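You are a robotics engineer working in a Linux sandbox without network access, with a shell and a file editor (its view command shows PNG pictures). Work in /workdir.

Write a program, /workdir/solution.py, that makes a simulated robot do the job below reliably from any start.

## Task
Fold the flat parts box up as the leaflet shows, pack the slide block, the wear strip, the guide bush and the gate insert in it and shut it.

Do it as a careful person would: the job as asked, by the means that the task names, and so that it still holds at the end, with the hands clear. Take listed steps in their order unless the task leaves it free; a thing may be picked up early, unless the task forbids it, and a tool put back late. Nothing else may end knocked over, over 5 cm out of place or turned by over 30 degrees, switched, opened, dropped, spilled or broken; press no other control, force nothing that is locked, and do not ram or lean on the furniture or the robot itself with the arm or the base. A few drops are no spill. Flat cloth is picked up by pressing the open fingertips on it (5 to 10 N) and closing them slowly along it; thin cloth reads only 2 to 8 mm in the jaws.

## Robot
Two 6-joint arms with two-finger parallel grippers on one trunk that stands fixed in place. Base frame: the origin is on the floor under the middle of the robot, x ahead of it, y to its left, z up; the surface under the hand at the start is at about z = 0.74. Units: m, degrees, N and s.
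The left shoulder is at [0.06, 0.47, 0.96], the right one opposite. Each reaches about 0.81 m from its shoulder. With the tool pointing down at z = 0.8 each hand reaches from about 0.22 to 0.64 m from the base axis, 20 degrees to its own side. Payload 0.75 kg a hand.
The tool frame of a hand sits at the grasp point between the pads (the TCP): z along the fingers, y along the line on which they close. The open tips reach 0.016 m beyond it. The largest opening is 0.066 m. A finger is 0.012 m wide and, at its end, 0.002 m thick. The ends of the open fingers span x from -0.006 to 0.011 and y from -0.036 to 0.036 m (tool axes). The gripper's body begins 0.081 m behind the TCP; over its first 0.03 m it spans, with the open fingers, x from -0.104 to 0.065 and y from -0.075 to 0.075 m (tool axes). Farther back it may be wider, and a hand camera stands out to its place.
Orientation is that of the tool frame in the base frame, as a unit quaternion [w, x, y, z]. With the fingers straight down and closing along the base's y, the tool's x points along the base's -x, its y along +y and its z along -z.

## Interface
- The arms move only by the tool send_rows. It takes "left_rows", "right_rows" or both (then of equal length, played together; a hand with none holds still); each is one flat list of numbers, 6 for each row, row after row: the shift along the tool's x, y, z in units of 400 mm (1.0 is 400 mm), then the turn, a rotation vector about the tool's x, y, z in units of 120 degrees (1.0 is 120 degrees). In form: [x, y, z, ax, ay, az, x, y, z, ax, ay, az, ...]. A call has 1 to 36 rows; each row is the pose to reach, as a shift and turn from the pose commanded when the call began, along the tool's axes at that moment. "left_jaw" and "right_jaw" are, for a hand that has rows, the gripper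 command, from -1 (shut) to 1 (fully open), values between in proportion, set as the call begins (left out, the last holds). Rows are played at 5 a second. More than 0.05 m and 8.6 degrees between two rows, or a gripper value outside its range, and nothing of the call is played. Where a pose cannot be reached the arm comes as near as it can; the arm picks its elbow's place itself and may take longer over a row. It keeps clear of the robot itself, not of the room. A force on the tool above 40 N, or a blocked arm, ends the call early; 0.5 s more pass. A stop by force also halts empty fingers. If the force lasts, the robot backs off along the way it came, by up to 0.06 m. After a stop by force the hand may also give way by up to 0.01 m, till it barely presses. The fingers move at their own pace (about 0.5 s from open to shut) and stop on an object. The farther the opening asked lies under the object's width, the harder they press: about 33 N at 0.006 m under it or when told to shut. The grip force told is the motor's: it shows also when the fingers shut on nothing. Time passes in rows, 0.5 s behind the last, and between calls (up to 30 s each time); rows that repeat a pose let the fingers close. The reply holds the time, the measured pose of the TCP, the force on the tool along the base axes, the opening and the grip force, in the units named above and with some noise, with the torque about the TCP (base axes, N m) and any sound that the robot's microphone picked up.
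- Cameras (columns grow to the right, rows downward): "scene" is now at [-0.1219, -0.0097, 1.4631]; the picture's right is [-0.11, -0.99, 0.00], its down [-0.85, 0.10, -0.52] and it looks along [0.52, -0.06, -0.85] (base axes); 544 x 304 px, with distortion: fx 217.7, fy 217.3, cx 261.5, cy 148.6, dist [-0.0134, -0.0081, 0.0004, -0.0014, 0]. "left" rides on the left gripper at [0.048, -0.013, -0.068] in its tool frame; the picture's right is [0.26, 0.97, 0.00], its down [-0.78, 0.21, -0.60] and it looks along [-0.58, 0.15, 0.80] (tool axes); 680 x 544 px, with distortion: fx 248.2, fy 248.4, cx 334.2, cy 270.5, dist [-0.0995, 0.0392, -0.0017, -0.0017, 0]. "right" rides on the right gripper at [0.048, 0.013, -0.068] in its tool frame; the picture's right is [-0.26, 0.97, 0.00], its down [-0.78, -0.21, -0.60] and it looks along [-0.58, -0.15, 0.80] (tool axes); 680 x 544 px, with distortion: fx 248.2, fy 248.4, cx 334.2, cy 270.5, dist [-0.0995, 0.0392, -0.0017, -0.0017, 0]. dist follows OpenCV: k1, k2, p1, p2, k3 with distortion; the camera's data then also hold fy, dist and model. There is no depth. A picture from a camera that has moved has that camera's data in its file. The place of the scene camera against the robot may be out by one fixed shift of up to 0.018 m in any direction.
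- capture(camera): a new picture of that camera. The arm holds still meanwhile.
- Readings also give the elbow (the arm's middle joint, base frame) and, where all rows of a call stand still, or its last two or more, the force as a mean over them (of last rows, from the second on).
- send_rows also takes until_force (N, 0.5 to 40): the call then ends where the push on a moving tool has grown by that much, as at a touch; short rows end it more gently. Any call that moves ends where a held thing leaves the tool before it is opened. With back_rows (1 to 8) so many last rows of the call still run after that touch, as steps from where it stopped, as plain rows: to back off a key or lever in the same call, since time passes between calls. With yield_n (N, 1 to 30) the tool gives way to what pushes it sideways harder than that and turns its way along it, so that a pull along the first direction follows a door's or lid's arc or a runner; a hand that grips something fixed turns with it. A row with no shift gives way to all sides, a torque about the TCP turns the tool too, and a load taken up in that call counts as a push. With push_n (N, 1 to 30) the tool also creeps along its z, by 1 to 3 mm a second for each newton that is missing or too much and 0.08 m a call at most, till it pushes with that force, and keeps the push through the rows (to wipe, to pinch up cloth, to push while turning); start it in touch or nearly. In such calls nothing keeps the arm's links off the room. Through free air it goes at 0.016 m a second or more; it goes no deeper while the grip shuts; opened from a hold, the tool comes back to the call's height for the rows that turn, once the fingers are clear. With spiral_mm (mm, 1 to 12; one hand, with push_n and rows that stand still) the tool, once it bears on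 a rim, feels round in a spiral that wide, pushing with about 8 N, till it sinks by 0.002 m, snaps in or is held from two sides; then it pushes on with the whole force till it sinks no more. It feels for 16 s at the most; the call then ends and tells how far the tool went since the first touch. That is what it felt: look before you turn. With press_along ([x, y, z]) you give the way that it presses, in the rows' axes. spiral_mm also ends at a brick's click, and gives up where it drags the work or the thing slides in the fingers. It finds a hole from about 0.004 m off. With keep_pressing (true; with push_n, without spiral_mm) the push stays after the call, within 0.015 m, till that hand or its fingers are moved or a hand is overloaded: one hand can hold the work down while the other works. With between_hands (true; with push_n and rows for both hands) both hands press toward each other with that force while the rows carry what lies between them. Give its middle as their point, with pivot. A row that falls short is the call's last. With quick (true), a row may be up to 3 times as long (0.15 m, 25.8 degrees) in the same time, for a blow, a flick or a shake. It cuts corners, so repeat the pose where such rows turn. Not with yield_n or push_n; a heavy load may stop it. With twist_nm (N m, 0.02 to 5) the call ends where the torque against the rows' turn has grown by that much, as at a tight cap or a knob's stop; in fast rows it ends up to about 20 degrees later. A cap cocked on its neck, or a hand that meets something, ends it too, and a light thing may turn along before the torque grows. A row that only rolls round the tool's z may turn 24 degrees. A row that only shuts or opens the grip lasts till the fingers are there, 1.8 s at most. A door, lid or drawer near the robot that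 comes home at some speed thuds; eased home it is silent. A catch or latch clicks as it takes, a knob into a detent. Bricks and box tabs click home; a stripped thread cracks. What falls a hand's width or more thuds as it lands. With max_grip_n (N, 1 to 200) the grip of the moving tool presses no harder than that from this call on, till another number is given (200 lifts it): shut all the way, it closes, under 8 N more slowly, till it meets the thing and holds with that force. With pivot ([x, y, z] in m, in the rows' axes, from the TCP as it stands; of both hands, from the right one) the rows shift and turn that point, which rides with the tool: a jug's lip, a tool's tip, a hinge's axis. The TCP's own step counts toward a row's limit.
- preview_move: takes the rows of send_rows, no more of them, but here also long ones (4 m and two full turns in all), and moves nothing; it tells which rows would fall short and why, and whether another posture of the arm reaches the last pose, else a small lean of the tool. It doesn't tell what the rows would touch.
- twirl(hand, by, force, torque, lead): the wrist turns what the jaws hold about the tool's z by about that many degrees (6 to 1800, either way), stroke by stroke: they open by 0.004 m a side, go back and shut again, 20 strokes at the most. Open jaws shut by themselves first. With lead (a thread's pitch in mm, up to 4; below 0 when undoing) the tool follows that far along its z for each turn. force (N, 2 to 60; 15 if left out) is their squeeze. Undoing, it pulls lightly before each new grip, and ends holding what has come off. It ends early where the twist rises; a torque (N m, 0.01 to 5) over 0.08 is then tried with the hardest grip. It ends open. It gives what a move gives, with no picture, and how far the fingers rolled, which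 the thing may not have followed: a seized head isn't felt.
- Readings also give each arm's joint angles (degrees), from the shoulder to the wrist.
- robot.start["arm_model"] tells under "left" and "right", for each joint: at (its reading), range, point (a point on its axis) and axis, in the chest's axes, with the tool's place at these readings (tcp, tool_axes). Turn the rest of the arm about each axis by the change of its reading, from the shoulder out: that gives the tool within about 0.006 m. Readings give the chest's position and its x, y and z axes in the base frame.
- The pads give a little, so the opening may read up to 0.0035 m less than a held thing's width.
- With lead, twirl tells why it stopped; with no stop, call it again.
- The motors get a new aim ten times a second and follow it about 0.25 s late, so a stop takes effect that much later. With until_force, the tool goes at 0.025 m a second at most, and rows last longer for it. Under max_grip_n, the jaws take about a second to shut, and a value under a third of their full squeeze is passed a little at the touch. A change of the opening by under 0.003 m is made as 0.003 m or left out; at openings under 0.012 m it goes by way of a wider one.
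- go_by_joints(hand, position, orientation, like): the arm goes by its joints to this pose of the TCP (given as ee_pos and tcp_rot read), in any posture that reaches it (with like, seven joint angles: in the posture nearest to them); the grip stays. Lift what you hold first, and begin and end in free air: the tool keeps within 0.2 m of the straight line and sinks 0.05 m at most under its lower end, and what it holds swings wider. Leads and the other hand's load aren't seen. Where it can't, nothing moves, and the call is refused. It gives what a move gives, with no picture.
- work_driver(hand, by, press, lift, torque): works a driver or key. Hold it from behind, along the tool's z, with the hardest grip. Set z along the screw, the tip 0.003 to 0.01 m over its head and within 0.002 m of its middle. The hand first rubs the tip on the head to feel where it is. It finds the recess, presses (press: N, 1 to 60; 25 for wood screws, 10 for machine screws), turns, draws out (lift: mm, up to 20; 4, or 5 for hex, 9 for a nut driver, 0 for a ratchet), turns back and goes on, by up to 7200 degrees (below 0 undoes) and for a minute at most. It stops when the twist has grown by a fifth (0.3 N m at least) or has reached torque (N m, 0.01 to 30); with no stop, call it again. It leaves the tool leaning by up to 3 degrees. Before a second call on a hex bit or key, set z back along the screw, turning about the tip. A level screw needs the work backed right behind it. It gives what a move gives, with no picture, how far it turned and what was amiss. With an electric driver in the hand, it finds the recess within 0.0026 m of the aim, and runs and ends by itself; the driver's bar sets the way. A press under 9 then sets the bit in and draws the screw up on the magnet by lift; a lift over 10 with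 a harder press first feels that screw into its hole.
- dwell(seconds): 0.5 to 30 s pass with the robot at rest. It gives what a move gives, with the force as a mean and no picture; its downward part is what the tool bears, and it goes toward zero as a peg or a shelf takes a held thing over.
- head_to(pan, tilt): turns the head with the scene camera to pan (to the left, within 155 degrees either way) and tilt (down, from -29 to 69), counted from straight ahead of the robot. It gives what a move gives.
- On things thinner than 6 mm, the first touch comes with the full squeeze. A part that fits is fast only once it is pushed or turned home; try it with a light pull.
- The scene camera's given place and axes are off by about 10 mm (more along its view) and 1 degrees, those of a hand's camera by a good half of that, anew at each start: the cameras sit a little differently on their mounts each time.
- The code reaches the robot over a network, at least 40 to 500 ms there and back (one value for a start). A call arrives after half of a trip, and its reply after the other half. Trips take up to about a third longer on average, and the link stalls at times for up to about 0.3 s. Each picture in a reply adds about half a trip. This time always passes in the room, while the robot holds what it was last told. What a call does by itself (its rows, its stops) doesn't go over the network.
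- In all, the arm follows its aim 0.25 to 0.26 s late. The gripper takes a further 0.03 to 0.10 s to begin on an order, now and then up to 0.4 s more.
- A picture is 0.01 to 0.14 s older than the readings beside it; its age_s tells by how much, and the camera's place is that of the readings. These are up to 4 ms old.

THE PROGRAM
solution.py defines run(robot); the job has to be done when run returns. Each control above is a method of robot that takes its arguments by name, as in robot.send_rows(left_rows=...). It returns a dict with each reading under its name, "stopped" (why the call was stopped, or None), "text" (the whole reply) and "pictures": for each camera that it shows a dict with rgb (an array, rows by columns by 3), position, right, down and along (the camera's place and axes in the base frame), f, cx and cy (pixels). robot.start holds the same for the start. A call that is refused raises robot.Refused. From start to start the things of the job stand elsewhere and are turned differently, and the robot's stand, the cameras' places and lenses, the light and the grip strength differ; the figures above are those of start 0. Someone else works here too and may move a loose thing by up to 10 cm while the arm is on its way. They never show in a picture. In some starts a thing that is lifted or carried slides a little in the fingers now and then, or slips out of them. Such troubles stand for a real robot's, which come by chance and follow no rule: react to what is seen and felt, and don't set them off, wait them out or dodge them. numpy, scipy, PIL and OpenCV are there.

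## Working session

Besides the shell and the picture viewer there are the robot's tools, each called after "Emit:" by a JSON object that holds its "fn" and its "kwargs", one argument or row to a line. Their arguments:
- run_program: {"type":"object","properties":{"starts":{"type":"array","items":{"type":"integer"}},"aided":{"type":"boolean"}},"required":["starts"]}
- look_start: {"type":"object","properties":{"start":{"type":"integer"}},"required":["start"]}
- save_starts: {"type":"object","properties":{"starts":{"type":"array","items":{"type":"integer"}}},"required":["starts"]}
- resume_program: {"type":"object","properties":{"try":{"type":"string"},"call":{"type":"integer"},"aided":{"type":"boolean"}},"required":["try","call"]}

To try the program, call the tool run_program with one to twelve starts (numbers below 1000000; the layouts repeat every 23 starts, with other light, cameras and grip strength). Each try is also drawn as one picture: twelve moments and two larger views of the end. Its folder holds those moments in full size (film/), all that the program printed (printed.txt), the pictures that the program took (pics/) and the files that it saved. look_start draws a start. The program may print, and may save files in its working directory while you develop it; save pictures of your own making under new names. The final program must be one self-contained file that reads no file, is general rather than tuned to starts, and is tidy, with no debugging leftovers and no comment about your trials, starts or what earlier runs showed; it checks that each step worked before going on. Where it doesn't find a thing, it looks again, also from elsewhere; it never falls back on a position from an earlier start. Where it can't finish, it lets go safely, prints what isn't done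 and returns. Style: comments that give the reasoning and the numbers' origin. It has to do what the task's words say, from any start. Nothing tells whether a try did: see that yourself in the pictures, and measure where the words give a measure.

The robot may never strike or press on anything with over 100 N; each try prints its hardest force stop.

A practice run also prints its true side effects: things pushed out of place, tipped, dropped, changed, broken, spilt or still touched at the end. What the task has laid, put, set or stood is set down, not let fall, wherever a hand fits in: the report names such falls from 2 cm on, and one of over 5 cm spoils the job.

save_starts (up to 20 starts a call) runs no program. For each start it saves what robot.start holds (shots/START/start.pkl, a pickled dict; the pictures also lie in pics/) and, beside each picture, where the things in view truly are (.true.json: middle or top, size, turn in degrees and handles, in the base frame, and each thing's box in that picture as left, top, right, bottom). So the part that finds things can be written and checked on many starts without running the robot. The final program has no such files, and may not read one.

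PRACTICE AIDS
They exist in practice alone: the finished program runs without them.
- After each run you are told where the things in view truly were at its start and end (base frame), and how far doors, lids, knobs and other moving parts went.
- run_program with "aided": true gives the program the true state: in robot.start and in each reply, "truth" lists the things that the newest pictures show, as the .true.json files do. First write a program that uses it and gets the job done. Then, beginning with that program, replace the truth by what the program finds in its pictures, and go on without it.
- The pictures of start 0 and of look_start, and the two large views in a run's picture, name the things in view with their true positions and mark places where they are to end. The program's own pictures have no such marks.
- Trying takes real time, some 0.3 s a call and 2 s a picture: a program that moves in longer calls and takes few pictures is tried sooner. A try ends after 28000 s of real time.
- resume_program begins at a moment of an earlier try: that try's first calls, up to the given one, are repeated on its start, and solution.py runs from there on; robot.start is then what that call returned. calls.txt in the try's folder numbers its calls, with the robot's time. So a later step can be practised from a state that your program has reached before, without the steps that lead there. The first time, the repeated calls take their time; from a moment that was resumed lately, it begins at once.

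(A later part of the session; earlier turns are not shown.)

```bash
cd /workdir; cat src/e_see.py src/f_survey.py src/g_follow.py src/h_fold.py
```

```text
# ---------------------------------------------------------------- finding and following the box
GRID = 4 * MM
MAP_X, MAP_Y = np.arange(0.0, 0.95, GRID), np.arange(-0.8, 0.5, GRID)


def top_view(view, image, height=TABLE):
    """An image of a view laid onto a level plane (rows along x, columns along y), and where it is valid."""
    gx, gy = np.meshgrid(MAP_X, MAP_Y, indexing="ij")
    pixels = view.project(np.stack([gx, gy, 0 * gx + height], -1))
    u = pixels.astype(np.float32)
    return cv2.remap(image, u[..., 0], u[..., 1], cv2.INTER_LINEAR), view.shows(pixels)


def paleness(view):
    """Top view of how much less yellow than the table's wood each place is: 0 wood, 1 card."""
    rgb, valid = top_view(view, view.rgb.astype(np.float32))
    tint = np.log((rgb[..., 2] + 5) / (rgb[..., 0] + 5))
    middle = valid & (np.abs(MAP_X - 0.48) < 0.2)[:, None] & (np.abs(MAP_Y + 0.2) < 0.35)
    wood, card = np.percentile(tint[middle], [20, 85])
    return (tint - wood) / (card - wood), rgb, valid


def stamp(outlines, yaw, size):
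    """Outlines (mm) turned by yaw, filled on a square of map cells with the origin in its middle."""
    image = np.zeros((size, size), np.uint8)
    for outline in outlines:
        cells = np.array(outline) * MM @ turn(Z * yaw)[:2, :2].T / GRID + size // 2
        cv2.fillPoly(image, [np.round(cells[:, ::-1] * 16).astype(np.int32)], 1, shift=4)
    return image


def best_stamp(evidence, outlines, yaws, size):
    """Place (x, y, yaw) where outlines hold most positive evidence and a 20 mm band round them least."""
    best = (-np.inf,)
    for yaw in yaws:
        inside = stamp(outlines, yaw, size)
        template = 2.0 * inside - cv2.dilate(inside, np.ones((11, 11), np.uint8))
        template[cv2.erode(inside, np.ones((11, 11), np.uint8)) > 0] = 0.3
        fit = cv2.filter2D(evidence.astype(np.float32), -1, template.astype(np.float32), borderType=cv2.BORDER_CONSTANT)
        i, j = np.unravel_index(fit.argmax(), fit.shape)
        best = max(best, (fit[i, j] / np.abs(template).sum(), MAP_X[i], MAP_Y[j], yaw))
    return best


def find_blank(view):
    """The flat blank in a scene picture, or None."""
    pale, rgb, valid = paleness(view)
    bright = rgb[..., 2] > 0.62 * np.percentile(rgb[..., 2][valid], 97)
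    evidence = np.where(bright, np.clip(4 * (pale - 0.5), -1, 1), -1) * valid
    outlines = [piece for name in PANELS for piece in PANELS[name][3]]
    match, x, y, yaw = best_stamp(evidence, outlines, np.radians(np.arange(-180, 180, 3)), 171)
    return Box(x, y, yaw) if match > 0.4 else None


def align_camera(view, box, slack):
    """Correct a view's camera so that the box's borders fit; returns how many do, and the covariance.

    A coarse search over shifts of up to `slack` on the table comes first, as the blank has many
    parallel edges that a local fit could confuse."""
    outline = Outline(view, box)
    if len(outline.local) < 40:
        return 0, None

    def contrast(shift):
        return border_score(view, outline, view.project(carry(box.changed(shift=shift).frame, outline.local)), 4)

    shifts = np.arange(-slack, slack + MM, 5 * MM)
    turns = np.arange(-slack, slack + MM, 15 * MM) * 3.5
    shift = max(((dx, dy, da) for dx in shifts for dy in shifts for da in turns), key=contrast)
    view.camera = box.frame @ inverse(box.changed(shift=shift).frame) @ view.camera
    poses = box.panel_poses()
    for reach in (16, 10, 6, 4, 3, 2):
        outline = Outline(view, box)
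        outline.snap(reach)
        x = np.zeros(6)
        for _ in range(3):
            weights = 1 / np.hypot(1, outline.misfit(poses, view.camera @ nudge(x)) * 3 / reach)
            x, covariance = least_squares(
                lambda x: np.r_[outline.misfit(poses, view.camera @ nudge(x)) * weights, x[:3] / 0.01, x[3:] / 0.05], x, 1)
        view.camera = view.camera @ nudge(x)
    return np.mean(outline.found & (np.abs(outline.offset) < 1)), covariance


def finger_edges():
    """Points on the three straight borders that each open fingertip shows its hand's camera."""
    edges = []
    for s in (1, -1):
        near, far = finger(s) + 4.9 * MM * X, finger(s) - 5 * MM * X
        inner, outer = np.array([-0.34, 0.09 * s, -1]) * MM, np.array([0.23, 0.37 * s, -1]) * MM
        back = near + 1.6 * MM * s * Y
        edges += [(near - 2 * MM * X, far + 2 * MM * X), (far + 3 * inner, far + 38 * inner), (back + 2 * outer, back + 20 * outer)]
    return np.array([np.linspace(a, b, 12) for a, b in edges]) + 0.3 * MM * Z


class FingerPicture:
    """The black fingers against the brightest background that any of a hand's pictures had."""

    def __init__(self, arm, views):
        self.arm, self.view, self.points = arm, views[0], finger_edges()
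        self.image = cv2.GaussianBlur(np.max([v.rgb.mean(2) for v in views], 0), (0, 0), 0.7)
        shifts = np.stack(np.meshgrid(*[np.arange(-n, n + 1, 2) * MM for n in (12, 12, 30)]), -1).reshape(-1, 3)
        self.mount_error = np.r_[max(shifts, key=self.contrast), 0, 0, 0]
        for reach in (6, 3):
            pixels, self.normals = self.borders(self.mount_error)
            steps = np.arange(-reach, reach + 0.1, 0.25)
            level = self.view.sample(self.image, pixels[:, :, None] + steps[:, None] * self.normals[:, :, None])
            self.targets = pixels + steps[2:-2][np.abs(level[..., 4:] - level[..., :-4]).argmax(-1)][..., None] * self.normals
            self.trust = 1
            for _ in range(2):
                self.mount_error, _ = least_squares(lambda x: np.r_[self.misfit(x), x / MOUNT_SPREAD], self.mount_error, 2)
                self.trust = 1 / np.hypot(1, self.misfit(self.mount_error) / self.trust)

    def borders(self, mount_error):
        pixels = self.view.project(self.points, self.arm.mount @ nudge(mount_error))
        along = pixels[:, -1:] - pixels[:, :1]
        return pixels, along[..., ::-1] * [1, -1] / np.linalg.norm(along, axis=-1, keepdims=True)

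    def contrast(self, shift):
        pixels, normals = self.borders(np.r_[shift, 0, 0, 0])
        return np.abs(self.view.sample(self.image, pixels + 4 * normals) - self.view.sample(self.image, pixels - 4 * normals)).sum()

    def misfit(self, mount_error):
        return np.sum((self.borders(mount_error)[0] - self.targets) * self.normals, -1).ravel() * self.trust


# How far the joints' zeros and a camera's seat may be out: the robot's description gives 2 to 6
# degrees at the hand, and about 6 mm (more along the view) and 0.6 degrees at the mount.
ZERO_SPREAD = np.radians([1.2, 1.2, 1.2, 3, 3, 3])
MOUNT_SPREAD = np.r_[4 * MM, 4 * MM, 10 * MM, [0.7 * DEG] * 3]


class Sighting:
    """A hand camera's pose as the flat blank showed it, beside the readings of that moment."""

    def __init__(self, arm, view, box, covariance):
        self.arm, self.joints, self.read_pose = arm, arm.joints, arm.read_pose
        self.camera_in_box = inverse(box.frame) @ view.camera
        spread = 4 * covariance + np.diag([0.4 * MM] * 3 + [0.12 * DEG] * 3) ** 2
        self.weights = np.linalg.inv(np.linalg.cholesky(spread))

    def misfit(self, box, errors):
        tool = self.arm.corrected(self.joints, self.read_pose, errors[:6])
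        miss = inverse(box.frame @ self.camera_in_box) @ tool @ self.arm.mount @ nudge(errors[6:])
        return self.weights @ np.r_[miss[:3, 3], rotvec_of(miss[:3, :3])]


def adjust(arms, box, sightings, fingers):
    """Fit the joints' zeros, the cameras' seats and the blank's place to all sightings at once."""
    spread = np.r_[0.05, 0.05, 0.2, np.tile(np.r_[ZERO_SPREAD, MOUNT_SPREAD], len(arms))]

    def misfits(x):
        errors, moved = dict(zip(arms, x[3:].reshape(-1, 12))), box.changed(shift=x[:3])
        return [s.misfit(moved, errors[s.arm]) for s in sightings] + [f.misfit(errors[f.arm][6:]) for f in fingers]

    x = np.concatenate([np.zeros(3)] + [np.r_[arm.zero_errors, arm.mount_error] for arm in arms])
    trust = np.ones(len(sightings) + len(fingers))
    for _ in range(3):
        x, _ = least_squares(lambda x: np.concatenate([x / spread] + [m * w for m, w in zip(misfits(x), trust)]), x, 1)
        trust = [1 / np.hypot(1, np.sqrt(np.mean(m ** 2)) / 2) for m in misfits(x)]
    for arm, errors in zip(arms, x[3:].reshape(-1, 12)):
        arm.zero_errors, arm.mount_error = errors[:6], errors[6:]
    return box.changed(shift=x[:3])
# ---------------------------------------------------------------- looking round and calibrating
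DOWN = axes(-Z, Y)
PARK = {"left": placed([0.30, 0.33, 1.03], DOWN), "right": placed([0.31, -0.42, 1.03], DOWN)}
# The robot's own deck overhangs the table out to x = 0.16; the leaflet stands from x = 0.64 on.
DECK_EDGE, LEAFLET = 0.16, 0.64


def leaning(tilt, toward, y):
    """Tool axes with the hand leaning from upright toward a level direction."""
    return axes(-Z * np.cos(tilt) - unit(toward) * np.sin(tilt), y)


def heading(angle):
    return np.array([np.cos(angle), np.sin(angle), 0])


def body_corners(T):
    """Corners of the gripper's body and of the wrist behind it (from the robot's description)."""
    return carry(T, [(x, y, z) for x in (-0.104, 0.065) for y in (-0.075, 0.075) for z in (-0.081, -0.111)]
                 + [(x, y, -HAND) for x in (-0.04, 0.04) for y in (-0.04, 0.04)])


def viewpoints(arm, target, count):
    """Tool poses whose camera sees the target, chosen to differ as much as they can in every joint."""
    choice = []
    for tilt, distance in ((0, 0.3), (25, 0.24), (45, 0.24), (55, 0.3)):
        for azimuth in np.radians(np.arange(0, 360, 30 if tilt else 360)):
            for roll in np.radians(np.arange(0, 360, 30)):
                R = leaning(tilt * DEG, heading(azimuth), heading(roll))
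                # The fingers hide the lower half of the picture; the upper half's middle lies 20 degrees off the tool's z.
                T = placed(target - R @ turn(-Y * 20 * DEG) @ Z * distance, R, arm.mount[:3, 3])
                corners = np.vstack([body_corners(T), carry(T, TIP)])
                if (arm.ease(T) > 10 * DEG and corners[:, 2].min() > TABLE + 0.085
                        and DECK_EDGE + 0.03 < corners[:, 0].min() and corners[:, 0].max() < LEAFLET):
                    q = arm.solve(T)
                    if abs(q[3]) < 65 * DEG and abs(q[5]) < 140 * DEG:
                        choice.append((q * [3, 3, 2, 1, 1.5, 0.5], T))
    if len(choice) < count:
        raise GiveUp(f"the {arm.name} hand finds no place to look at the box from")
    chosen = [max(choice, key=lambda c: c[1][2, 3] - c[1][2, 2])]
    while len(chosen) < count:
        chosen.append(max(choice, key=lambda c: min(np.linalg.norm(c[0] - d[0]) for d in chosen)))
    route = [chosen.pop(0)]
    while chosen:
        route.append(chosen.pop(int(np.argmin([np.abs(c[0] - route[-1][0]).max() for c in chosen]))))
    return [T for _, T in route]


def calibrate(hands, box):
    """Use the flat blank as a target to find where hands and cameras truly are; returns the blank's place."""
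    sightings, fingers = [], []
    for arm in (hands.right, hands.left):
        target = carry(box.frame, [0, 0.02, 0])
        home = (arm.shoulder - target) * [1, 1, 0]
        target += unit(home) * max(np.linalg.norm(home) - 0.64, 0)
        views, used = [], 0
        for T in viewpoints(arm, target, 9):
            hands.go(arm, T)
            hands.set_jaws(arm, OPEN)
            views.append(hands.look(arm))
            fit, covariance = align_camera(views[-1], box, (75, 45, 30, 15)[min(used, 3)] * MM)
            log(arm.name, 'fit %.2f' % fit, (views[-1].camera[:3, 3] - arm.camera[:3, 3]) / MM, arm.joints / DEG)  #DBG
            if fit > 0.75:
                used += 1
                sightings.append(Sighting(arm, views[-1], box, covariance))
                box = adjust(hands.arms, box, sightings, fingers)
        if used < 5:
            raise GiveUp(f"the {arm.name} hand's camera does not make out the flat box")
        fingers.append(FingerPicture(arm, views))
        box = adjust(hands.arms, box, sightings, fingers)
        log(arm.name, 'zero', arm.zero_errors / DEG, 'mount', arm.mount_error[:3] / MM, arm.mount_error[3:] / DEG, 'finger px %.2f' % np.abs(fingers[-1].misfit(arm.mount_error)).mean(), 'box %.1f %.1f %.2f' % (box.x / MM, box.y / MM, box.yaw / DEG))  #DBG
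        hands.go(arm, PARK[arm.name])
    return box
def refine(views, box, free, reaches=(8, 5, 3, 2), panels=PANELS, unsure=()):
    """Fit the box's place and the named creases to the white borders in the views."""
    spread = np.r_[10 * MM, 10 * MM, 4 * DEG, [(8 if n in unsure else 2) * DEG for n in free],
                   np.tile([0.7 * MM] * 3 + [0.25 * DEG] * 3, len(views))]
    x = np.zeros(len(spread))

    def unpack(x):
        folds = {name: box.folds[name] + change for name, change in zip(free, x[3:])}
        return box.changed(folds, x[:3]), [c @ nudge(n) for c, n in zip(cameras, x[3 + len(free):].reshape(-1, 6))]

    def misfits(x):
        moved, nudged = unpack(x)
        poses = moved.panel_poses()
        return np.concatenate([o.misfit(poses, c) for o, c in zip(outlines, nudged)])

    cameras = [view.camera for view in views]
    for reach in reaches:
        moved, nudged = unpack(x)
        outlines = [Outline(view, moved, camera, panels) for view, camera in zip(views, nudged)]
        for outline in outlines:
            outline.snap(reach)
        for _ in range(2):
            # Neighbouring border points share their errors, so each counts as a 2 px measurement.
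            weights = 0.5 / np.hypot(1, misfits(x) * 3 / reach)
            x, covariance = least_squares(lambda x: np.r_[misfits(x) * weights, x / spread], x, 1)
    moved, _ = unpack(x)
    good = np.concatenate([o.found for o in outlines]) & (np.abs(misfits(x)) < 1.2)
    moved.fit = good.mean() if len(good) > 30 else 0.0
    moved.doubt = dict(zip(free, np.sqrt(np.diag(covariance))[3:]))
    moved.outlines = outlines  #DBG
    return moved


def family(name):
    """A panel and all that hangs on it."""
    return [name] + [n for child in CREASES if PANELS[child][0] == name for n in family(child)]


def border_score(view, outline, pixels, width):
    """Sum of the steps in brightness across supposed borders."""
    level = view.log_blue[width]
    step = view.sample(level, pixels - width * outline.normals) - view.sample(level, pixels + width * outline.normals)
    return np.sum(np.clip(step, -0.4, 0.4) * view.shows(pixels))


def follow(views, box, unsure=None, slack=20 * MM):
    """Find the box again near where it was; `unsure` gives ranges for creases that may have changed much.

    The wall top is too narrow to be searched for alone; it is taken to fold as far as the inner wall."""
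    unsure = unsure or {}
    known = [n for n in PANELS if not any(n in family(name) for name in unsure)]
    outlines = [Outline(view, box, panels=known) for view in views]

    def place_score(shift):
        move = box.changed(shift=shift).frame @ inverse(box.frame)
        return sum(border_score(v, o, v.project(carry(move, o.points)), 4) for v, o in zip(views, outlines))

    shifts = np.arange(-slack, slack + MM, 4 * MM)
    turns = np.arange(-slack, slack + MM, 5 * MM) * 6
    box = box.changed(shift=max(((dx, dy, da) for dx in shifts for dy in shifts for da in turns), key=place_score))
    box = refine(views, box, [], (8, 5, 3), panels=known)
    loose = []
    for name, (least, most) in unsure.items():
        names = ("top", "inner") if name == "top" else (name,)
        loose += names

        def fold_score(trial):
            outlines = [Outline(view, trial, panels=family(name)) for view in views]
            return sum(border_score(v, o, o.pixels, 2) for v, o in zip(views, outlines))

        box = max((box.changed(dict.fromkeys(names, angle)) for angle in np.arange(least, most + DEG, 2 * DEG / len(names))),
                  key=fold_score)
    return refine(views, box, [n for n in CREASES if n in loose or abs(box.folds[n]) > 3 * DEG], (4, 3, 2), unsure=loose)
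# ---------------------------------------------------------------- folding with one hand
HOVER = 0.11


def raised(T, height):
    return pose(None, Z * height) @ T


def backed(T, distance):
    return T @ pose(None, -Z * distance)


def panel_length(name):
    _, out, distance, pieces = PANELS[name]
    return (max(np.dot(corner, out[:2]) for corner in pieces[0]) - distance) * MM


class Fork:
    """One finger pins the card beside a crease while the other works on the panel beyond it.

    The blank weighs too little to stay put against a crease, so something must hold it down."""

    def __init__(self, hands, arm, box, name, along, inset):
        self.hands, self.arm, self.inset = hands, arm, inset
        parent = box.panel_poses()[PANELS[name][0]]
        point, axis = crease_line(name)
        self.out = parent[:3, :3] @ PANELS[name][1]
        self.pin = carry(parent, point + np.abs(axis) * along + Z * CARD / 2) - self.out * inset
        self.flat = -CARD / OPEN   # the tilt with one finger on the card and one on the table
        self.ease, self.side = max((min(arm.ease(self.goal(tilt, OPEN, side=side).T) for tilt in np.radians([0, 20, 44])), side)
                                   for side in (1, -1))

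    def goal(self, tilt, opening, press=0, other=0, side=None):
        """The line of the jaws rises by tilt; the pinning finger presses with `press`, the other with `other`."""
        side = side or self.side
        R = axes(self.out * np.sin(tilt) - Z * np.cos(tilt), side * (self.out * np.cos(tilt) + Z * np.sin(tilt)))
        heel = 2 * MM * (tilt > 0)   # a tilted fingertip stands on the outer edge of its 2 mm end
        at = finger(-side, opening + 2 * heel)
        centre = at + (finger(side, opening) - at) * other / max(press + other, 1)
        return Push(placed(self.pin - self.out * heel, R, at), -Z * (press + other), centre)

    def play(self, goals, opening=None, **options):
        return self.hands.play({self.arm: goals}, None if opening is None else {self.arm: opening}, **options)

    def land(self, press, opening=OPEN):
        T = self.goal(self.flat, opening).T
        self.hands.move(self.arm, raised(T, 50 * MM), step=25 * MM, jaw=opening)
        self.hands.move(self.arm, raised(T, 6 * MM), step=15 * MM)
        self.hands.settle(self.arm)
        return self.play([T, self.goal(self.flat, opening, press / 2, 2), self.goal(self.flat, opening, press, 3)])

    def prise(self, span, squeeze, press, tilts, shove):
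        """Squeeze the panel's edge toward the pin and tilt the hand: friction takes the edge along.

        The hand also shoves inward. Dragged the other way, the blank would load only the pin."""
        def goal(tilt, other=0):
            push = self.goal(tilt, span, press * (1 - 0.3 * tilt), other)
            push.force -= self.out * shove
            return push

        if not self.play([goal(self.flat, 3)] * 3, span - 18 * MM, max_grip_n=squeeze):
            return False
        tips(self, 'squeezed (span %.1f)' % (span / MM))  #DBG
        for part in tilts:
            span = self.arm.width
            done = self.play([goal(tilt) for tilt in np.radians(part)])
            tips(self, 'tilted')  #DBG
            if not done:
                return False
        return True

    def lower(self, tilt, press):
        """Let the panel go and put the free finger back on the table; the blank stays where it has slid to."""
        self.pin = self.pin - self.hands.lag(self.arm, finger(-self.side, self.arm.width)) * [1, 1, 0]
        return self.play([self.goal(t, OPEN, press) for t in np.linspace(tilt, self.flat, 7)], OPEN)

    def leave(self):
        """Open the jaws with the pinning finger kept in place, so that the panel springs back unhindered."""
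        arm = self.arm
        now = carry(arm.aim, finger(-self.side, arm.width))
        T = placed(now + Z * 2 * MM, arm.aim[:3, :3], finger(-self.side))
        self.hands.move(arm, T, step=12 * MM, jaw=OPEN, max_grip_n=200)
        self.hands.move(arm, raised(backed(T, 25 * MM), 25 * MM), raised(self.goal(0, OPEN).T, HOVER), step=20 * MM)


def pump(hands, arm, box, name, along):
    angle, length = box.folds[name], panel_length(name)
    if name == "top":
        angle, length = angle + box.folds["inner"], length + panel_length("inner")
    reach = length * np.cos(angle) + CARD / 2 * np.sin(angle)
    fork = Fork(hands, arm, box, name, along, min(OPEN - 3.5 * MM - reach, 20 * MM))
    span = fork.inset + reach
    (fork.land(18) and fork.prise(span, 10, 19, [(-1, 1, 3, 5, 7.5, 10), range(13, 38, 3)], 6) and fork.lower(37 * DEG, 10)
     and fork.prise(span - 2 * MM, 7, 15, [range(2, 43, 4)], 3))
    log('   pump stop', hands.reply['stopped'], arm.force)  #DBG
    fork.leave()


def blend(a, b, share):
    """A box part of the way from one state to another."""
    return a.changed({n: a.folds[n] + share * (b.folds[n] - a.folds[n]) for n in CREASES},
                     share * np.array([b.x - a.x, b.y - a.y, wrap(b.yaw - a.yaw)]))


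def springs_back_to(deepest):
    return 0.6 * max(deepest - 15 * DEG, 0)


class Grip:
    """A panel held by its faces. Turning it presses its parent onto the table, which gives the counter-force."""

    def __init__(self, hands, arm, name, tips, inward, states):
        """The fingers point along `inward` and end at `tips`, both given in the flat blank."""
        self.hands, self.arm, self.name = hands, arm, name
        self.ease = -np.inf
        for side in (1, -1):
            seat = placed(tips, axes(inward, side * Z))
            ease = min(arm.ease(box.panel_poses()[name] @ seat) for box in states)
            if ease > self.ease:
                self.ease, self.seat = ease, seat

    def tool(self, box):
        return box.panel_poses()[self.name] @ self.seat

    def take(self, box, opening, T=None):
        self.box, T = box, self.tool(box) if T is None else T
        self.hands.move(self.arm, raised(backed(T, 35 * MM), 20 * MM), step=25 * MM, jaw=opening, max_grip_n=200)
        self.hands.move(self.arm, backed(T, 30 * MM))
        self.hands.settle(self.arm)
        self.hands.move(self.arm, T)
        self.hands.set_jaws(self.arm, 0)
        log('   grip width %.1f' % (self.arm.width / MM), self.arm.force, self.hands.lag(self.arm) / MM)  #DBG

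    def scoop(self, box, held):
        """Take a panel that stands flatter than the hand can lean: the squeeze brings it up to the state `held`."""
        angle = np.arcsin(-self.tool(held)[2, 2])
        length = panel_length(self.name)
        point, out = crease_line(self.name)[0], PANELS[self.name][1]
        along = self.seat[:3, 3] + self.seat[:3, :3] @ TIP - point
        along -= out * np.dot(along, out)
        crossing = carry(box.panel_poses()[self.name], point + along + out * (length - 11 * MM))
        T = placed(crossing, self.tool(held)[:3, :3], TIP - Z * 10 * MM)
        T = backed(T, max(TABLE + 3 * MM + 15 * MM * np.cos(angle) - carry(T, TIP)[2], 0) / np.sin(angle))
        self.take(held, 30 * MM, T)
        # The squeeze can bring the panel upright only as the hand rises.
        self.box = self.box.changed(shift=(carry(T, TIP) - carry(self.tool(self.box), TIP)) * [1, 1, 0])
        self.hands.move(self.arm, self.tool(self.box), step=4 * MM)
        log('   risen width %.1f' % (self.arm.width / MM), self.arm.force, self.hands.lag(self.arm) / MM, bstr(self.box))  #DBG

    def bring(self, box, press=0, step=10 * MM):
        n = max(len(line(self.tool(self.box), self.tool(box), step)), int(abs(box.folds[self.name] - self.box.folds[self.name]) / (6 * DEG)))
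        path = [Push(self.tool(blend(self.box, box, k / n)), -Z * press) for k in range(n + 1)]
        self.box = box
        return self.hands.play({self.arm: path})

    def bend(self, angle, press=3):
        return self.bring(self.box.changed({self.name: angle}), press)

    def release(self, opening=OPEN):
        T = self.tool(self.box)
        self.hands.play({self.arm: [T] * 2}, {self.arm: opening})
        self.hands.move(self.arm, backed(T, 40 * MM), raised(backed(T, 40 * MM), 35 * MM), step=20 * MM)


def edge_grip(hands, arm, name, along, states):
    point, axis = crease_line(name)
    out = PANELS[name][1]
    return Grip(hands, arm, name, point + np.abs(axis) * along + out * (panel_length(name) - 22 * MM), -out, states)


def ear_grip(hands, arm, name, states):
    up = PANELS[PANELS[name][0]][1]
    return Grip(hands, arm, name, crease_line(name)[0] + PANELS[name][1] * 34 * MM + up * 126 * MM, -up, states)
```

```bash
cd /workdir; cat dev/dbg.py dev/build.sh dev/last.sh dev/mont.py dev/load.py; echo ------; cat /tmp/lib.py; echo -----; cat /tmp/e.py; ls runs | tail -5; ls start0 start0/pics pics | head -30
```

```text
import pickle, time, json
np.set_printoptions(precision=1,suppress=True,linewidth=200)
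LOG=open('log.txt','w')
def log(*a): print(*a,file=LOG); LOG.flush()
SHORT={'right side':'RS','left side':'LS','back wall':'BW','front wall':'FW','wall top':'WT','inner wall':'IW','right back ear':'RBE','left back ear':'LBE','right front ear':'RFE','left front ear':'LFE','lid':'LID','lid flap':'FLAP','right lid wing':'RW','left lid wing':'LW'}
TRUE={'right side':'right side','left side':'left side','back wall':'back','front wall':'front','wall top':'top','inner wall':'inner','right back ear':'right back ear','left back ear':'left back ear','right front ear':'right front ear','left front ear':'left front ear','lid':'lid','lid flap':'flap','right lid wing':'right wing','left lid wing':'left wing'}
def tstr(r):
    o=[]
    for t in r.get('truth') or []:
        n=t['name'].replace('flat parts box','').strip()
        if n=='': o.insert(0,'[%.0f %.0f %.0f y%d t%s]'%(*(np.array(t['centre'])*1000),t['yaw'],t['tilt']))
        elif 'now' in t and abs(t['now'])>1.5: o.append('%s=%d'%(SHORT[n],round(t['now'])))
    return ' '.join(o)
def true_box(r,old=None):
    T={t['name'].replace('flat parts box','').strip():t for t in r.get('truth') or []}
    if '' not in T: return old
    t=T['']; yaw=t['yaw']*DEG
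    f=dict(old.folds) if old else {}
    f.update({TRUE[n]:t['now']*DEG for n,t in T.items() if n in TRUE})
    return Box(T['']['centre'][0],T['']['centre'][1],yaw,f)
class Count:
    def __init__(s,r,n=0): s.r=r; s.n=n; s.start=r.start; s.Refused=r.Refused; s.truth=r.start
    def __getattr__(s,k):
        f=getattr(s.r,k)
        def g(**kw):
            r=f(**kw); s.n+=1
            if r.get('truth'): s.truth=r
            return r
        return g
def save(H,name,quiet=False,**kw):
    pickle.dump(dict(n=H.robot.n,arms=[{**vars(a),'goal':vars(a.goal)} for a in H.arms],kw={k:(('box',dict(x=v.x,y=v.y,yaw=v.yaw,folds=v.folds)) if isinstance(v,Box) else v) for k,v in kw.items()}),open(name+'.ck','wb')); log('  ck',H.robot.n) if quiet else log('CHECKPOINT',name,H.robot.n,'t=%.0f'%H.reply['time'])
def restore(robot):
    import base64
    d=pickle.loads(base64.b64decode(CK)); H=Hands.__new__(Hands); H.robot=Count(robot,d['n']); H.left,H.right=H.arms=Arm('left'),Arm('right'); H.reply=robot.start
    for a,v in zip(H.arms,d['arms']): vars(a).update(v); a.goal=Push(**v['goal']) if v.get('goal') else Push(a.aim)
    return H,{k:(Box(**v[1]) if isinstance(v,tuple) and v[0]=='box' else v) for k,v in d['kw'].items()}
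def snap(H,*cams):
    for c in cams or ('scene',): H.robot.capture(camera=c)
    return tstr(H.robot.truth)
def inbox(box,p): return carry(inverse(box.frame),p)/MM

def bstr(b): return '[%.1f %.1f y%.1f] '%(b.x/MM,b.y/MM,b.yaw/DEG)+' '.join('%s=%d'%(SHORT[k],round(b.folds[n]/DEG)) for k,n in TRUE.items() if abs(b.folds[n])>1.5*DEG)
NV=[0]
def keep(H,v,box=None):
    NV[0]+=1; pickle.dump(dict(rgb=v.rgb,focal=v.focal,centre=v.centre,dist=v.dist,camera=v.camera,truth=H.robot.truth.get('truth'),box=box and dict(x=box.x,y=box.y,yaw=box.yaw,folds=box.folds)),open('view%03d.pkl'%H.robot.n,'wb'))
def overview(H,a,box,at=(0,.05,0),height=.2):
    target=carry(box.frame,at); best=None
    for roll in np.radians(np.arange(0,360,30)):
        R=axes(-Z,heading(roll)); T=placed(target-R@turn(-Y*22*DEG)@Z*(height+.084),R,a.mount[:3,3])
        if a.ease(T)>.1 and body_corners(T)[:,0].min()>DECK_EDGE:
            c=np.abs(a.solve(T)-a.joints).max()
            if best is None or c<best[0]: best=(c,T)
    H.go(a,best[1]); H.set_jaws(a,OPEN,max_grip_n=200); return H.look(a)
def cheat(H,a,box,**k):
    v=overview(H,a,box,**k); keep(H,v,box); t=true_box(H.robot.truth,box)
    off=getattr(cheat,'off',None)
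    b=box.changed(t.folds) if off is None or t is box else t.changed(shift=off)
    b=refine([v],b,[n for n in CREASES if abs(b.folds[n])>2*DEG],reaches=(12,8,5,3,2))
    if off is None: cheat.off=(b.x-t.x,b.y-t.y,0)
    log('  seen',bstr(b),'fit %.2f'%b.fit,'| true',tstr(H.robot.truth)); return b

PICS=[False]
def tips(f,what):
    a=f.arm; o=[]
    for sd in (-f.side,f.side):
        p=carry(a.tool,finger(sd,a.width))-f.pin; o.append('(%.1f %.1f)'%((p@f.out-f.inset)/MM,(p[2]+CARD)/MM))
    log('     ',what,'A',o[0],'B',o[1],'w %.1f g %.1f'%(a.width/MM,f.hands.reply[a.name+'_grasp_force']),a.force,(snap(f.hands,a.name),f.hands.robot.n) if PICS[0] else '')
OFF=[-.006,.001,0]
def see(H,a,box,unsure=None,slack=20*MM):
    H.set_jaws(a,OPEN,max_grip_n=200); v=H.look(a); keep(H,v,box)
    b=follow([v],box,unsure,slack)
    log('seen',bstr(b),'fit %.2f'%b.fit,'| true',tstr(H.robot.truth))
    t=true_box(H.robot.truth,box)
    if b.fit<.75 or any(abs(t.folds[n]-b.folds[n])>8*DEG for n in CREASES):
        b=refine([v],t.changed(shift=OFF),[n for n in CREASES if abs(t.folds[n])>2*DEG],reaches=(12,8,5,3,2)); log('  CHEAT',bstr(b),'fit %.2f'%b.fit)
    save(H,'%03d'%H.robot.n,box=b,quiet=True)
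    return b
#!/bin/bash
# build.sh exp.py [checkpoint.ck] : sources + debug helpers + experiment
cd /workdir; for f in src/[a-y]_*.py dev/dbg.py "$1"; do cat $f; echo; echo; done > solution.py
if [ -n "$2" ]; then echo "CK='$(base64 -w0 $2)'" >> solution.py; python3 -c "import pickle;print('resume call',pickle.load(open('$2','rb'))['n'])"; fi
python3 -m py_compile solution.py && rm -rf __pycache__
#!/bin/bash
d=$(ls -d /workdir/runs/* | tail -1); echo $d; cat $d/log.txt; tail -5 $d/printed.txt
import sys
from PIL import Image, ImageDraw
# mont.py out cols scale rot files...
out,cols,sc,rot=sys.argv[1],int(sys.argv[2]),float(sys.argv[3]),int(sys.argv[4])
ims=[]
for f in sys.argv[5:]:
    im=Image.open(f).convert('RGB')
    if rot and 'scene' not in f and 'film' not in f: im=im.rotate(rot)
    im=im.resize((int(im.width*sc),int(im.height*sc)),Image.LANCZOS)
    ImageDraw.Draw(im).text((3,3),f.split('/')[-1],fill=(255,0,0))
    ims.append(im)
w=max(i.width for i in ims);h=max(i.height for i in ims)
W=Image.new('RGB',(w*cols,h*((len(ims)+cols-1)//cols)))
for k,i in enumerate(ims): W.paste(i,((k%cols)*w,(k//cols)*h))
W.save(out)
import glob,pickle,sys,json,time
for f in sorted(glob.glob('/workdir/src/[a-y]_*.py')): exec(open(f).read())
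np.set_printoptions(precision=1,suppress=True,linewidth=200)
from PIL import Image
def pic(f):
    c=json.load(open(f+'.json')); c['rgb']=np.array(Image.open(f+'.png').convert('RGB')); return c
def things(s):
    T={}
    for c in ['scene','right','left']:
        for t in json.load(open(f'/workdir/shots/{s}/pics/000_{c}.true.json'))['things']: T.setdefault(t['name'],t)
    return T
def draw(v,o,sc=1):
    im=cv2.resize(v.rgb,None,fx=sc,fy=sc,interpolation=cv2.INTER_CUBIC).copy()
    for u,f,d in zip(o.pixels,o.found,o.offset): cv2.circle(im,tuple(int(round(k)) for k in (u+.5)*sc-.5),1,(0,200,0) if f and abs(d)<1 else (255,0,0),-1)
    return im
------
def deg(**k): return {n.replace('_',' '):v*DEG for n,v in k.items()}
def hover(H,a,box,name,along):
    T=raised(Fork(H,a,box,name,along,13*MM).goal(0,OPEN).T,HOVER)
    if apart(a.aim,T)[0]>.03 or apart(a.aim,T)[1]>.12: H.go(a,T)
def raise_panel(H,a,box,name,along):
    for i in range(5):
        hover(H,a,box,name,along)
        box=see(H,a,box,{name:(box.folds[name]-6*DEG,(30 if name=='top' else 60)*DEG)} if i else None,slack=28*MM)
        if box.folds[name]+(box.folds['inner'] if name=='top' else 0)>20*DEG: return box
        pump(H,a,box,name,along)
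    raise GiveUp(name)
def shift_box(H,a,box,x,y,yaw):
    gs=[]
    for name in ('right side','left side'):
        up=box.changed({name:88*DEG}); there=Box(x,y,yaw*DEG,up.folds)
        g=edge_grip(H,a,name,0,[blend(up,there,k/4) for k in range(5)]); gs.append((g.ease,name,g,up,there))
    _,name,g,up,there=max(gs,key=lambda k:k[0]); log('shift by',name,g.ease/DEG)
    H.go(a,raised(g.tool(up),.08)); box=see(H,a,box); rest=box.folds[name]; up=box.changed({name:88*DEG})
    g.take(up,44*MM); g.bring(Box(x,y,yaw*DEG,up.folds),1,15*MM); g.release(44*MM)
    return see(H,a,g.box.changed({name:rest}))
def pin_pose(l,p):
    to=(l.shoulder-p)*[1,1,0]
    for t in range(20,60,3):
        T=placed(p,leaning(t*DEG,to,np.cross(to,Z)),TIP+X*4*MM*0)
        if l.ease(T)>8*DEG: log('pin lean',t,l.solve(T)/DEG); return T
    raise GiveUp('pin')
-----
def run(robot):
    H,kw=restore(robot); box=kw['box']; a=H.right; l=H.left
    box=shift_box(H,a,box,.37,-.27,-150)
    box=raise_panel(H,a,box,'top',0)
    h=(box.folds['top']+box.folds['inner'])/2+14*DEG
    S=[box.changed(s) for s in (dict(top=h,inner=h),deg(top=45,inner=45),deg(top=72,inner=72),deg(front=92,top=26,inner=26))]
    g=edge_grip(H,a,'inner',0,S); log('ease',g.ease/DEG)
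    g.scoop(box,S[0]); log(snap(H,'right'))
    for s,N in ((deg(top=72,inner=72),3),(deg(front=40,top=40,inner=40),1),(deg(front=92,top=26,inner=26),2),(deg(front=45,top=34,inner=34),0)):
        g.bring(g.box.changed(s),N); log(snap(H,'right'),a.force,H.lag(a)/MM)
    g.release(44*MM); box=see(H,a,g.box,{'front':(10*DEG,70*DEG),'top':(10*DEG,50*DEG)})
    box=shift_box(H,a,box,.35,-.20,-95)
    save(H,'hem',box=box)
028_start0
029_start0
030_start0
031_start0
032_start0
pics:

start0:
pics

start0/pics:
000_left.json
000_left.png
000_right.json
000_right.png
000_scene.json
000_scene.png
```

```bash
cd /workdir; ls runs/032_start0 runs/032_start0/pics | head -80; cat runs/032_start0/log.txt | tail -30
```

```text
runs/032_start0:
206.ck
218.ck
221.ck
234.ck
255.ck
258.ck
268.ck
calls.txt
film
film.png
hem.ck
log.txt
pics
printed.txt
solution.py
view206.pkl
view218.pkl
view221.pkl
view234.pkl
view255.pkl
view258.pkl
view268.pkl

runs/032_start0/pics:
245_right.json
245_right.png
248_right.json
248_right.png
261_right.json
261_right.png
264_right.json
264_right.png
278_right.json
278_right.png
288_right.json
288_right.png
290_right.json
290_right.png
292_right.json
292_right.png
294_right.json
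294_right.png
297_right.json
297_right.png
301_right.json
301_right.png
304_right.json
304_right.png
315_right.json
315_right.png
  ck 218
seen [370.9 -266.0 y-149.3] RS=74 LS=75 RBE=84 LBE=83 RFE=85 LFE=85 fit 0.82 | true [380 -268 742 y-149 t0] LFE=84 RFE=83 LS=74 RS=72 LBE=83 RBE=84
  ck 221
      squeezed (span 62.5) A (-11.6 2.2) B (49.9 -0.8) w 61.6 g 8.2 [-1.7 13.3 19. ] 
      tilted A (-25.3 2.5) B (34.4 10.1) w 60.2 g 7.7 [-2.5  8.6 15.6] 
      tilted A (-31.4 2.9) B (17.4 33.0) w 57.4 g 8.5 [-3.2  6.5 29.3] 
      squeezed (span 60.5) A (-11.6 2.5) B (48.8 -0.2) w 60.5 g 8.6 [ 1.   8.9 16.7] 
      tilted A (-19.5 3.4) B (23.1 36.9) w 54.2 g 5.4 [-4.9  4.1 20.7] 
   pump stop None [-4.9  4.1 20.7]
seen [402.2 -283.5 y-140.6] RS=74 LS=76 WT=11 IW=9 RBE=84 LBE=83 RFE=85 LFE=85 fit 0.90 | true [411 -286 742 y-141 t0] IW=17 WT=4 LFE=84 RFE=83 LS=74 RS=72 LBE=83 RBE=83
  CHEAT [402.2 -283.5 y-140.5] RS=74 LS=75 WT=4 IW=17 RBE=83 LBE=83 RFE=84 LFE=84 fit 0.88
  ck 234
ease 27.239052485618355
   grip width 6.6 [-0.2  2.6  6.7] [-1.8  1.   0.1]
   risen width 2.4 [ 2.9  5.7 -1.3] [-5.3  3.5 -3. ] [391.8 -270.8 y-140.5] RS=74 LS=75 WT=24 IW=24 RBE=83 LBE=83 RFE=84 LFE=84
[410 -284 742 y-141 t0] IW=34 WT=9 LFE=84 RFE=83 LS=74 RS=72 LBE=83 RBE=83
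[404 -276 742 y-140 t0] IW=138 WT=6 LFE=84 RFE=83 LS=74 RS=72 LBE=83 RBE=83 [-1.8 -3.  12.1] [-7.   7.1  0.3]
[406 -283 752 y-139 t5] IW=102 WT=9 FW=4 LFE=84 RFE=83 LS=74 RS=72 LBE=83 RBE=83 BW=2 [ 8.8  3.9 -4.8] [1.1 1.9 2.7]
[431 -315 759 y-139 t9] IW=118 FW=6 WT=10 LFE=84 RFE=83 LS=74 RS=72 LBE=83 RBE=83 BW=5 [-7.8 -1.7  3.1] [0.9 5.4 4.8]
[409 -285 754 y-140 t6] IW=94 WT=8 FW=4 LFE=84 RFE=83 LS=74 RS=72 LBE=83 RBE=83 BW=4 [ 8.9  4.7 -4.4] [-0.7  0.5 -0.3]
seen [402.3 -283.1 y-140.0] RS=74 LS=75 FW=2 WT=36 IW=39 RBE=83 LBE=83 RFE=83 LFE=84 fit 0.88 | true [410 -285 741 y-140 t0] IW=72 LFE=84 RFE=83 WT=5 LS=74 RS=72 LBE=83 RBE=83
  CHEAT [402.2 -283.8 y-140.0] RS=72 LS=75 WT=5 IW=71 RBE=83 LBE=83 RFE=83 LFE=83 fit 0.89
  ck 255
shift by left side 30.11289812253293
seen [403.8 -283.4 y-140.2] RS=73 LS=74 WT=4 IW=71 RBE=83 LBE=83 RFE=83 LFE=84 fit 0.93 | true [410 -285 741 y-140 t0] LS=74 LFE=84 LBE=83 IW=72 WT=5 RFE=83 RBE=83 RS=72
  ck 258
   grip width 2.1 [-3.2 -1.4  7.7] [2.3 2.6 1.2]
seen [350.4 -200.5 y-95.7] RS=73 LS=75 WT=4 IW=70 RBE=83 LBE=83 RFE=83 LFE=84 fit 0.96 | true [357 -203 742 y-96 t0] LS=74 LFE=84 LBE=83 IW=72 WT=5 RFE=83 RBE=83 RS=72
  ck 268
CHECKPOINT hem 268 t=407
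```

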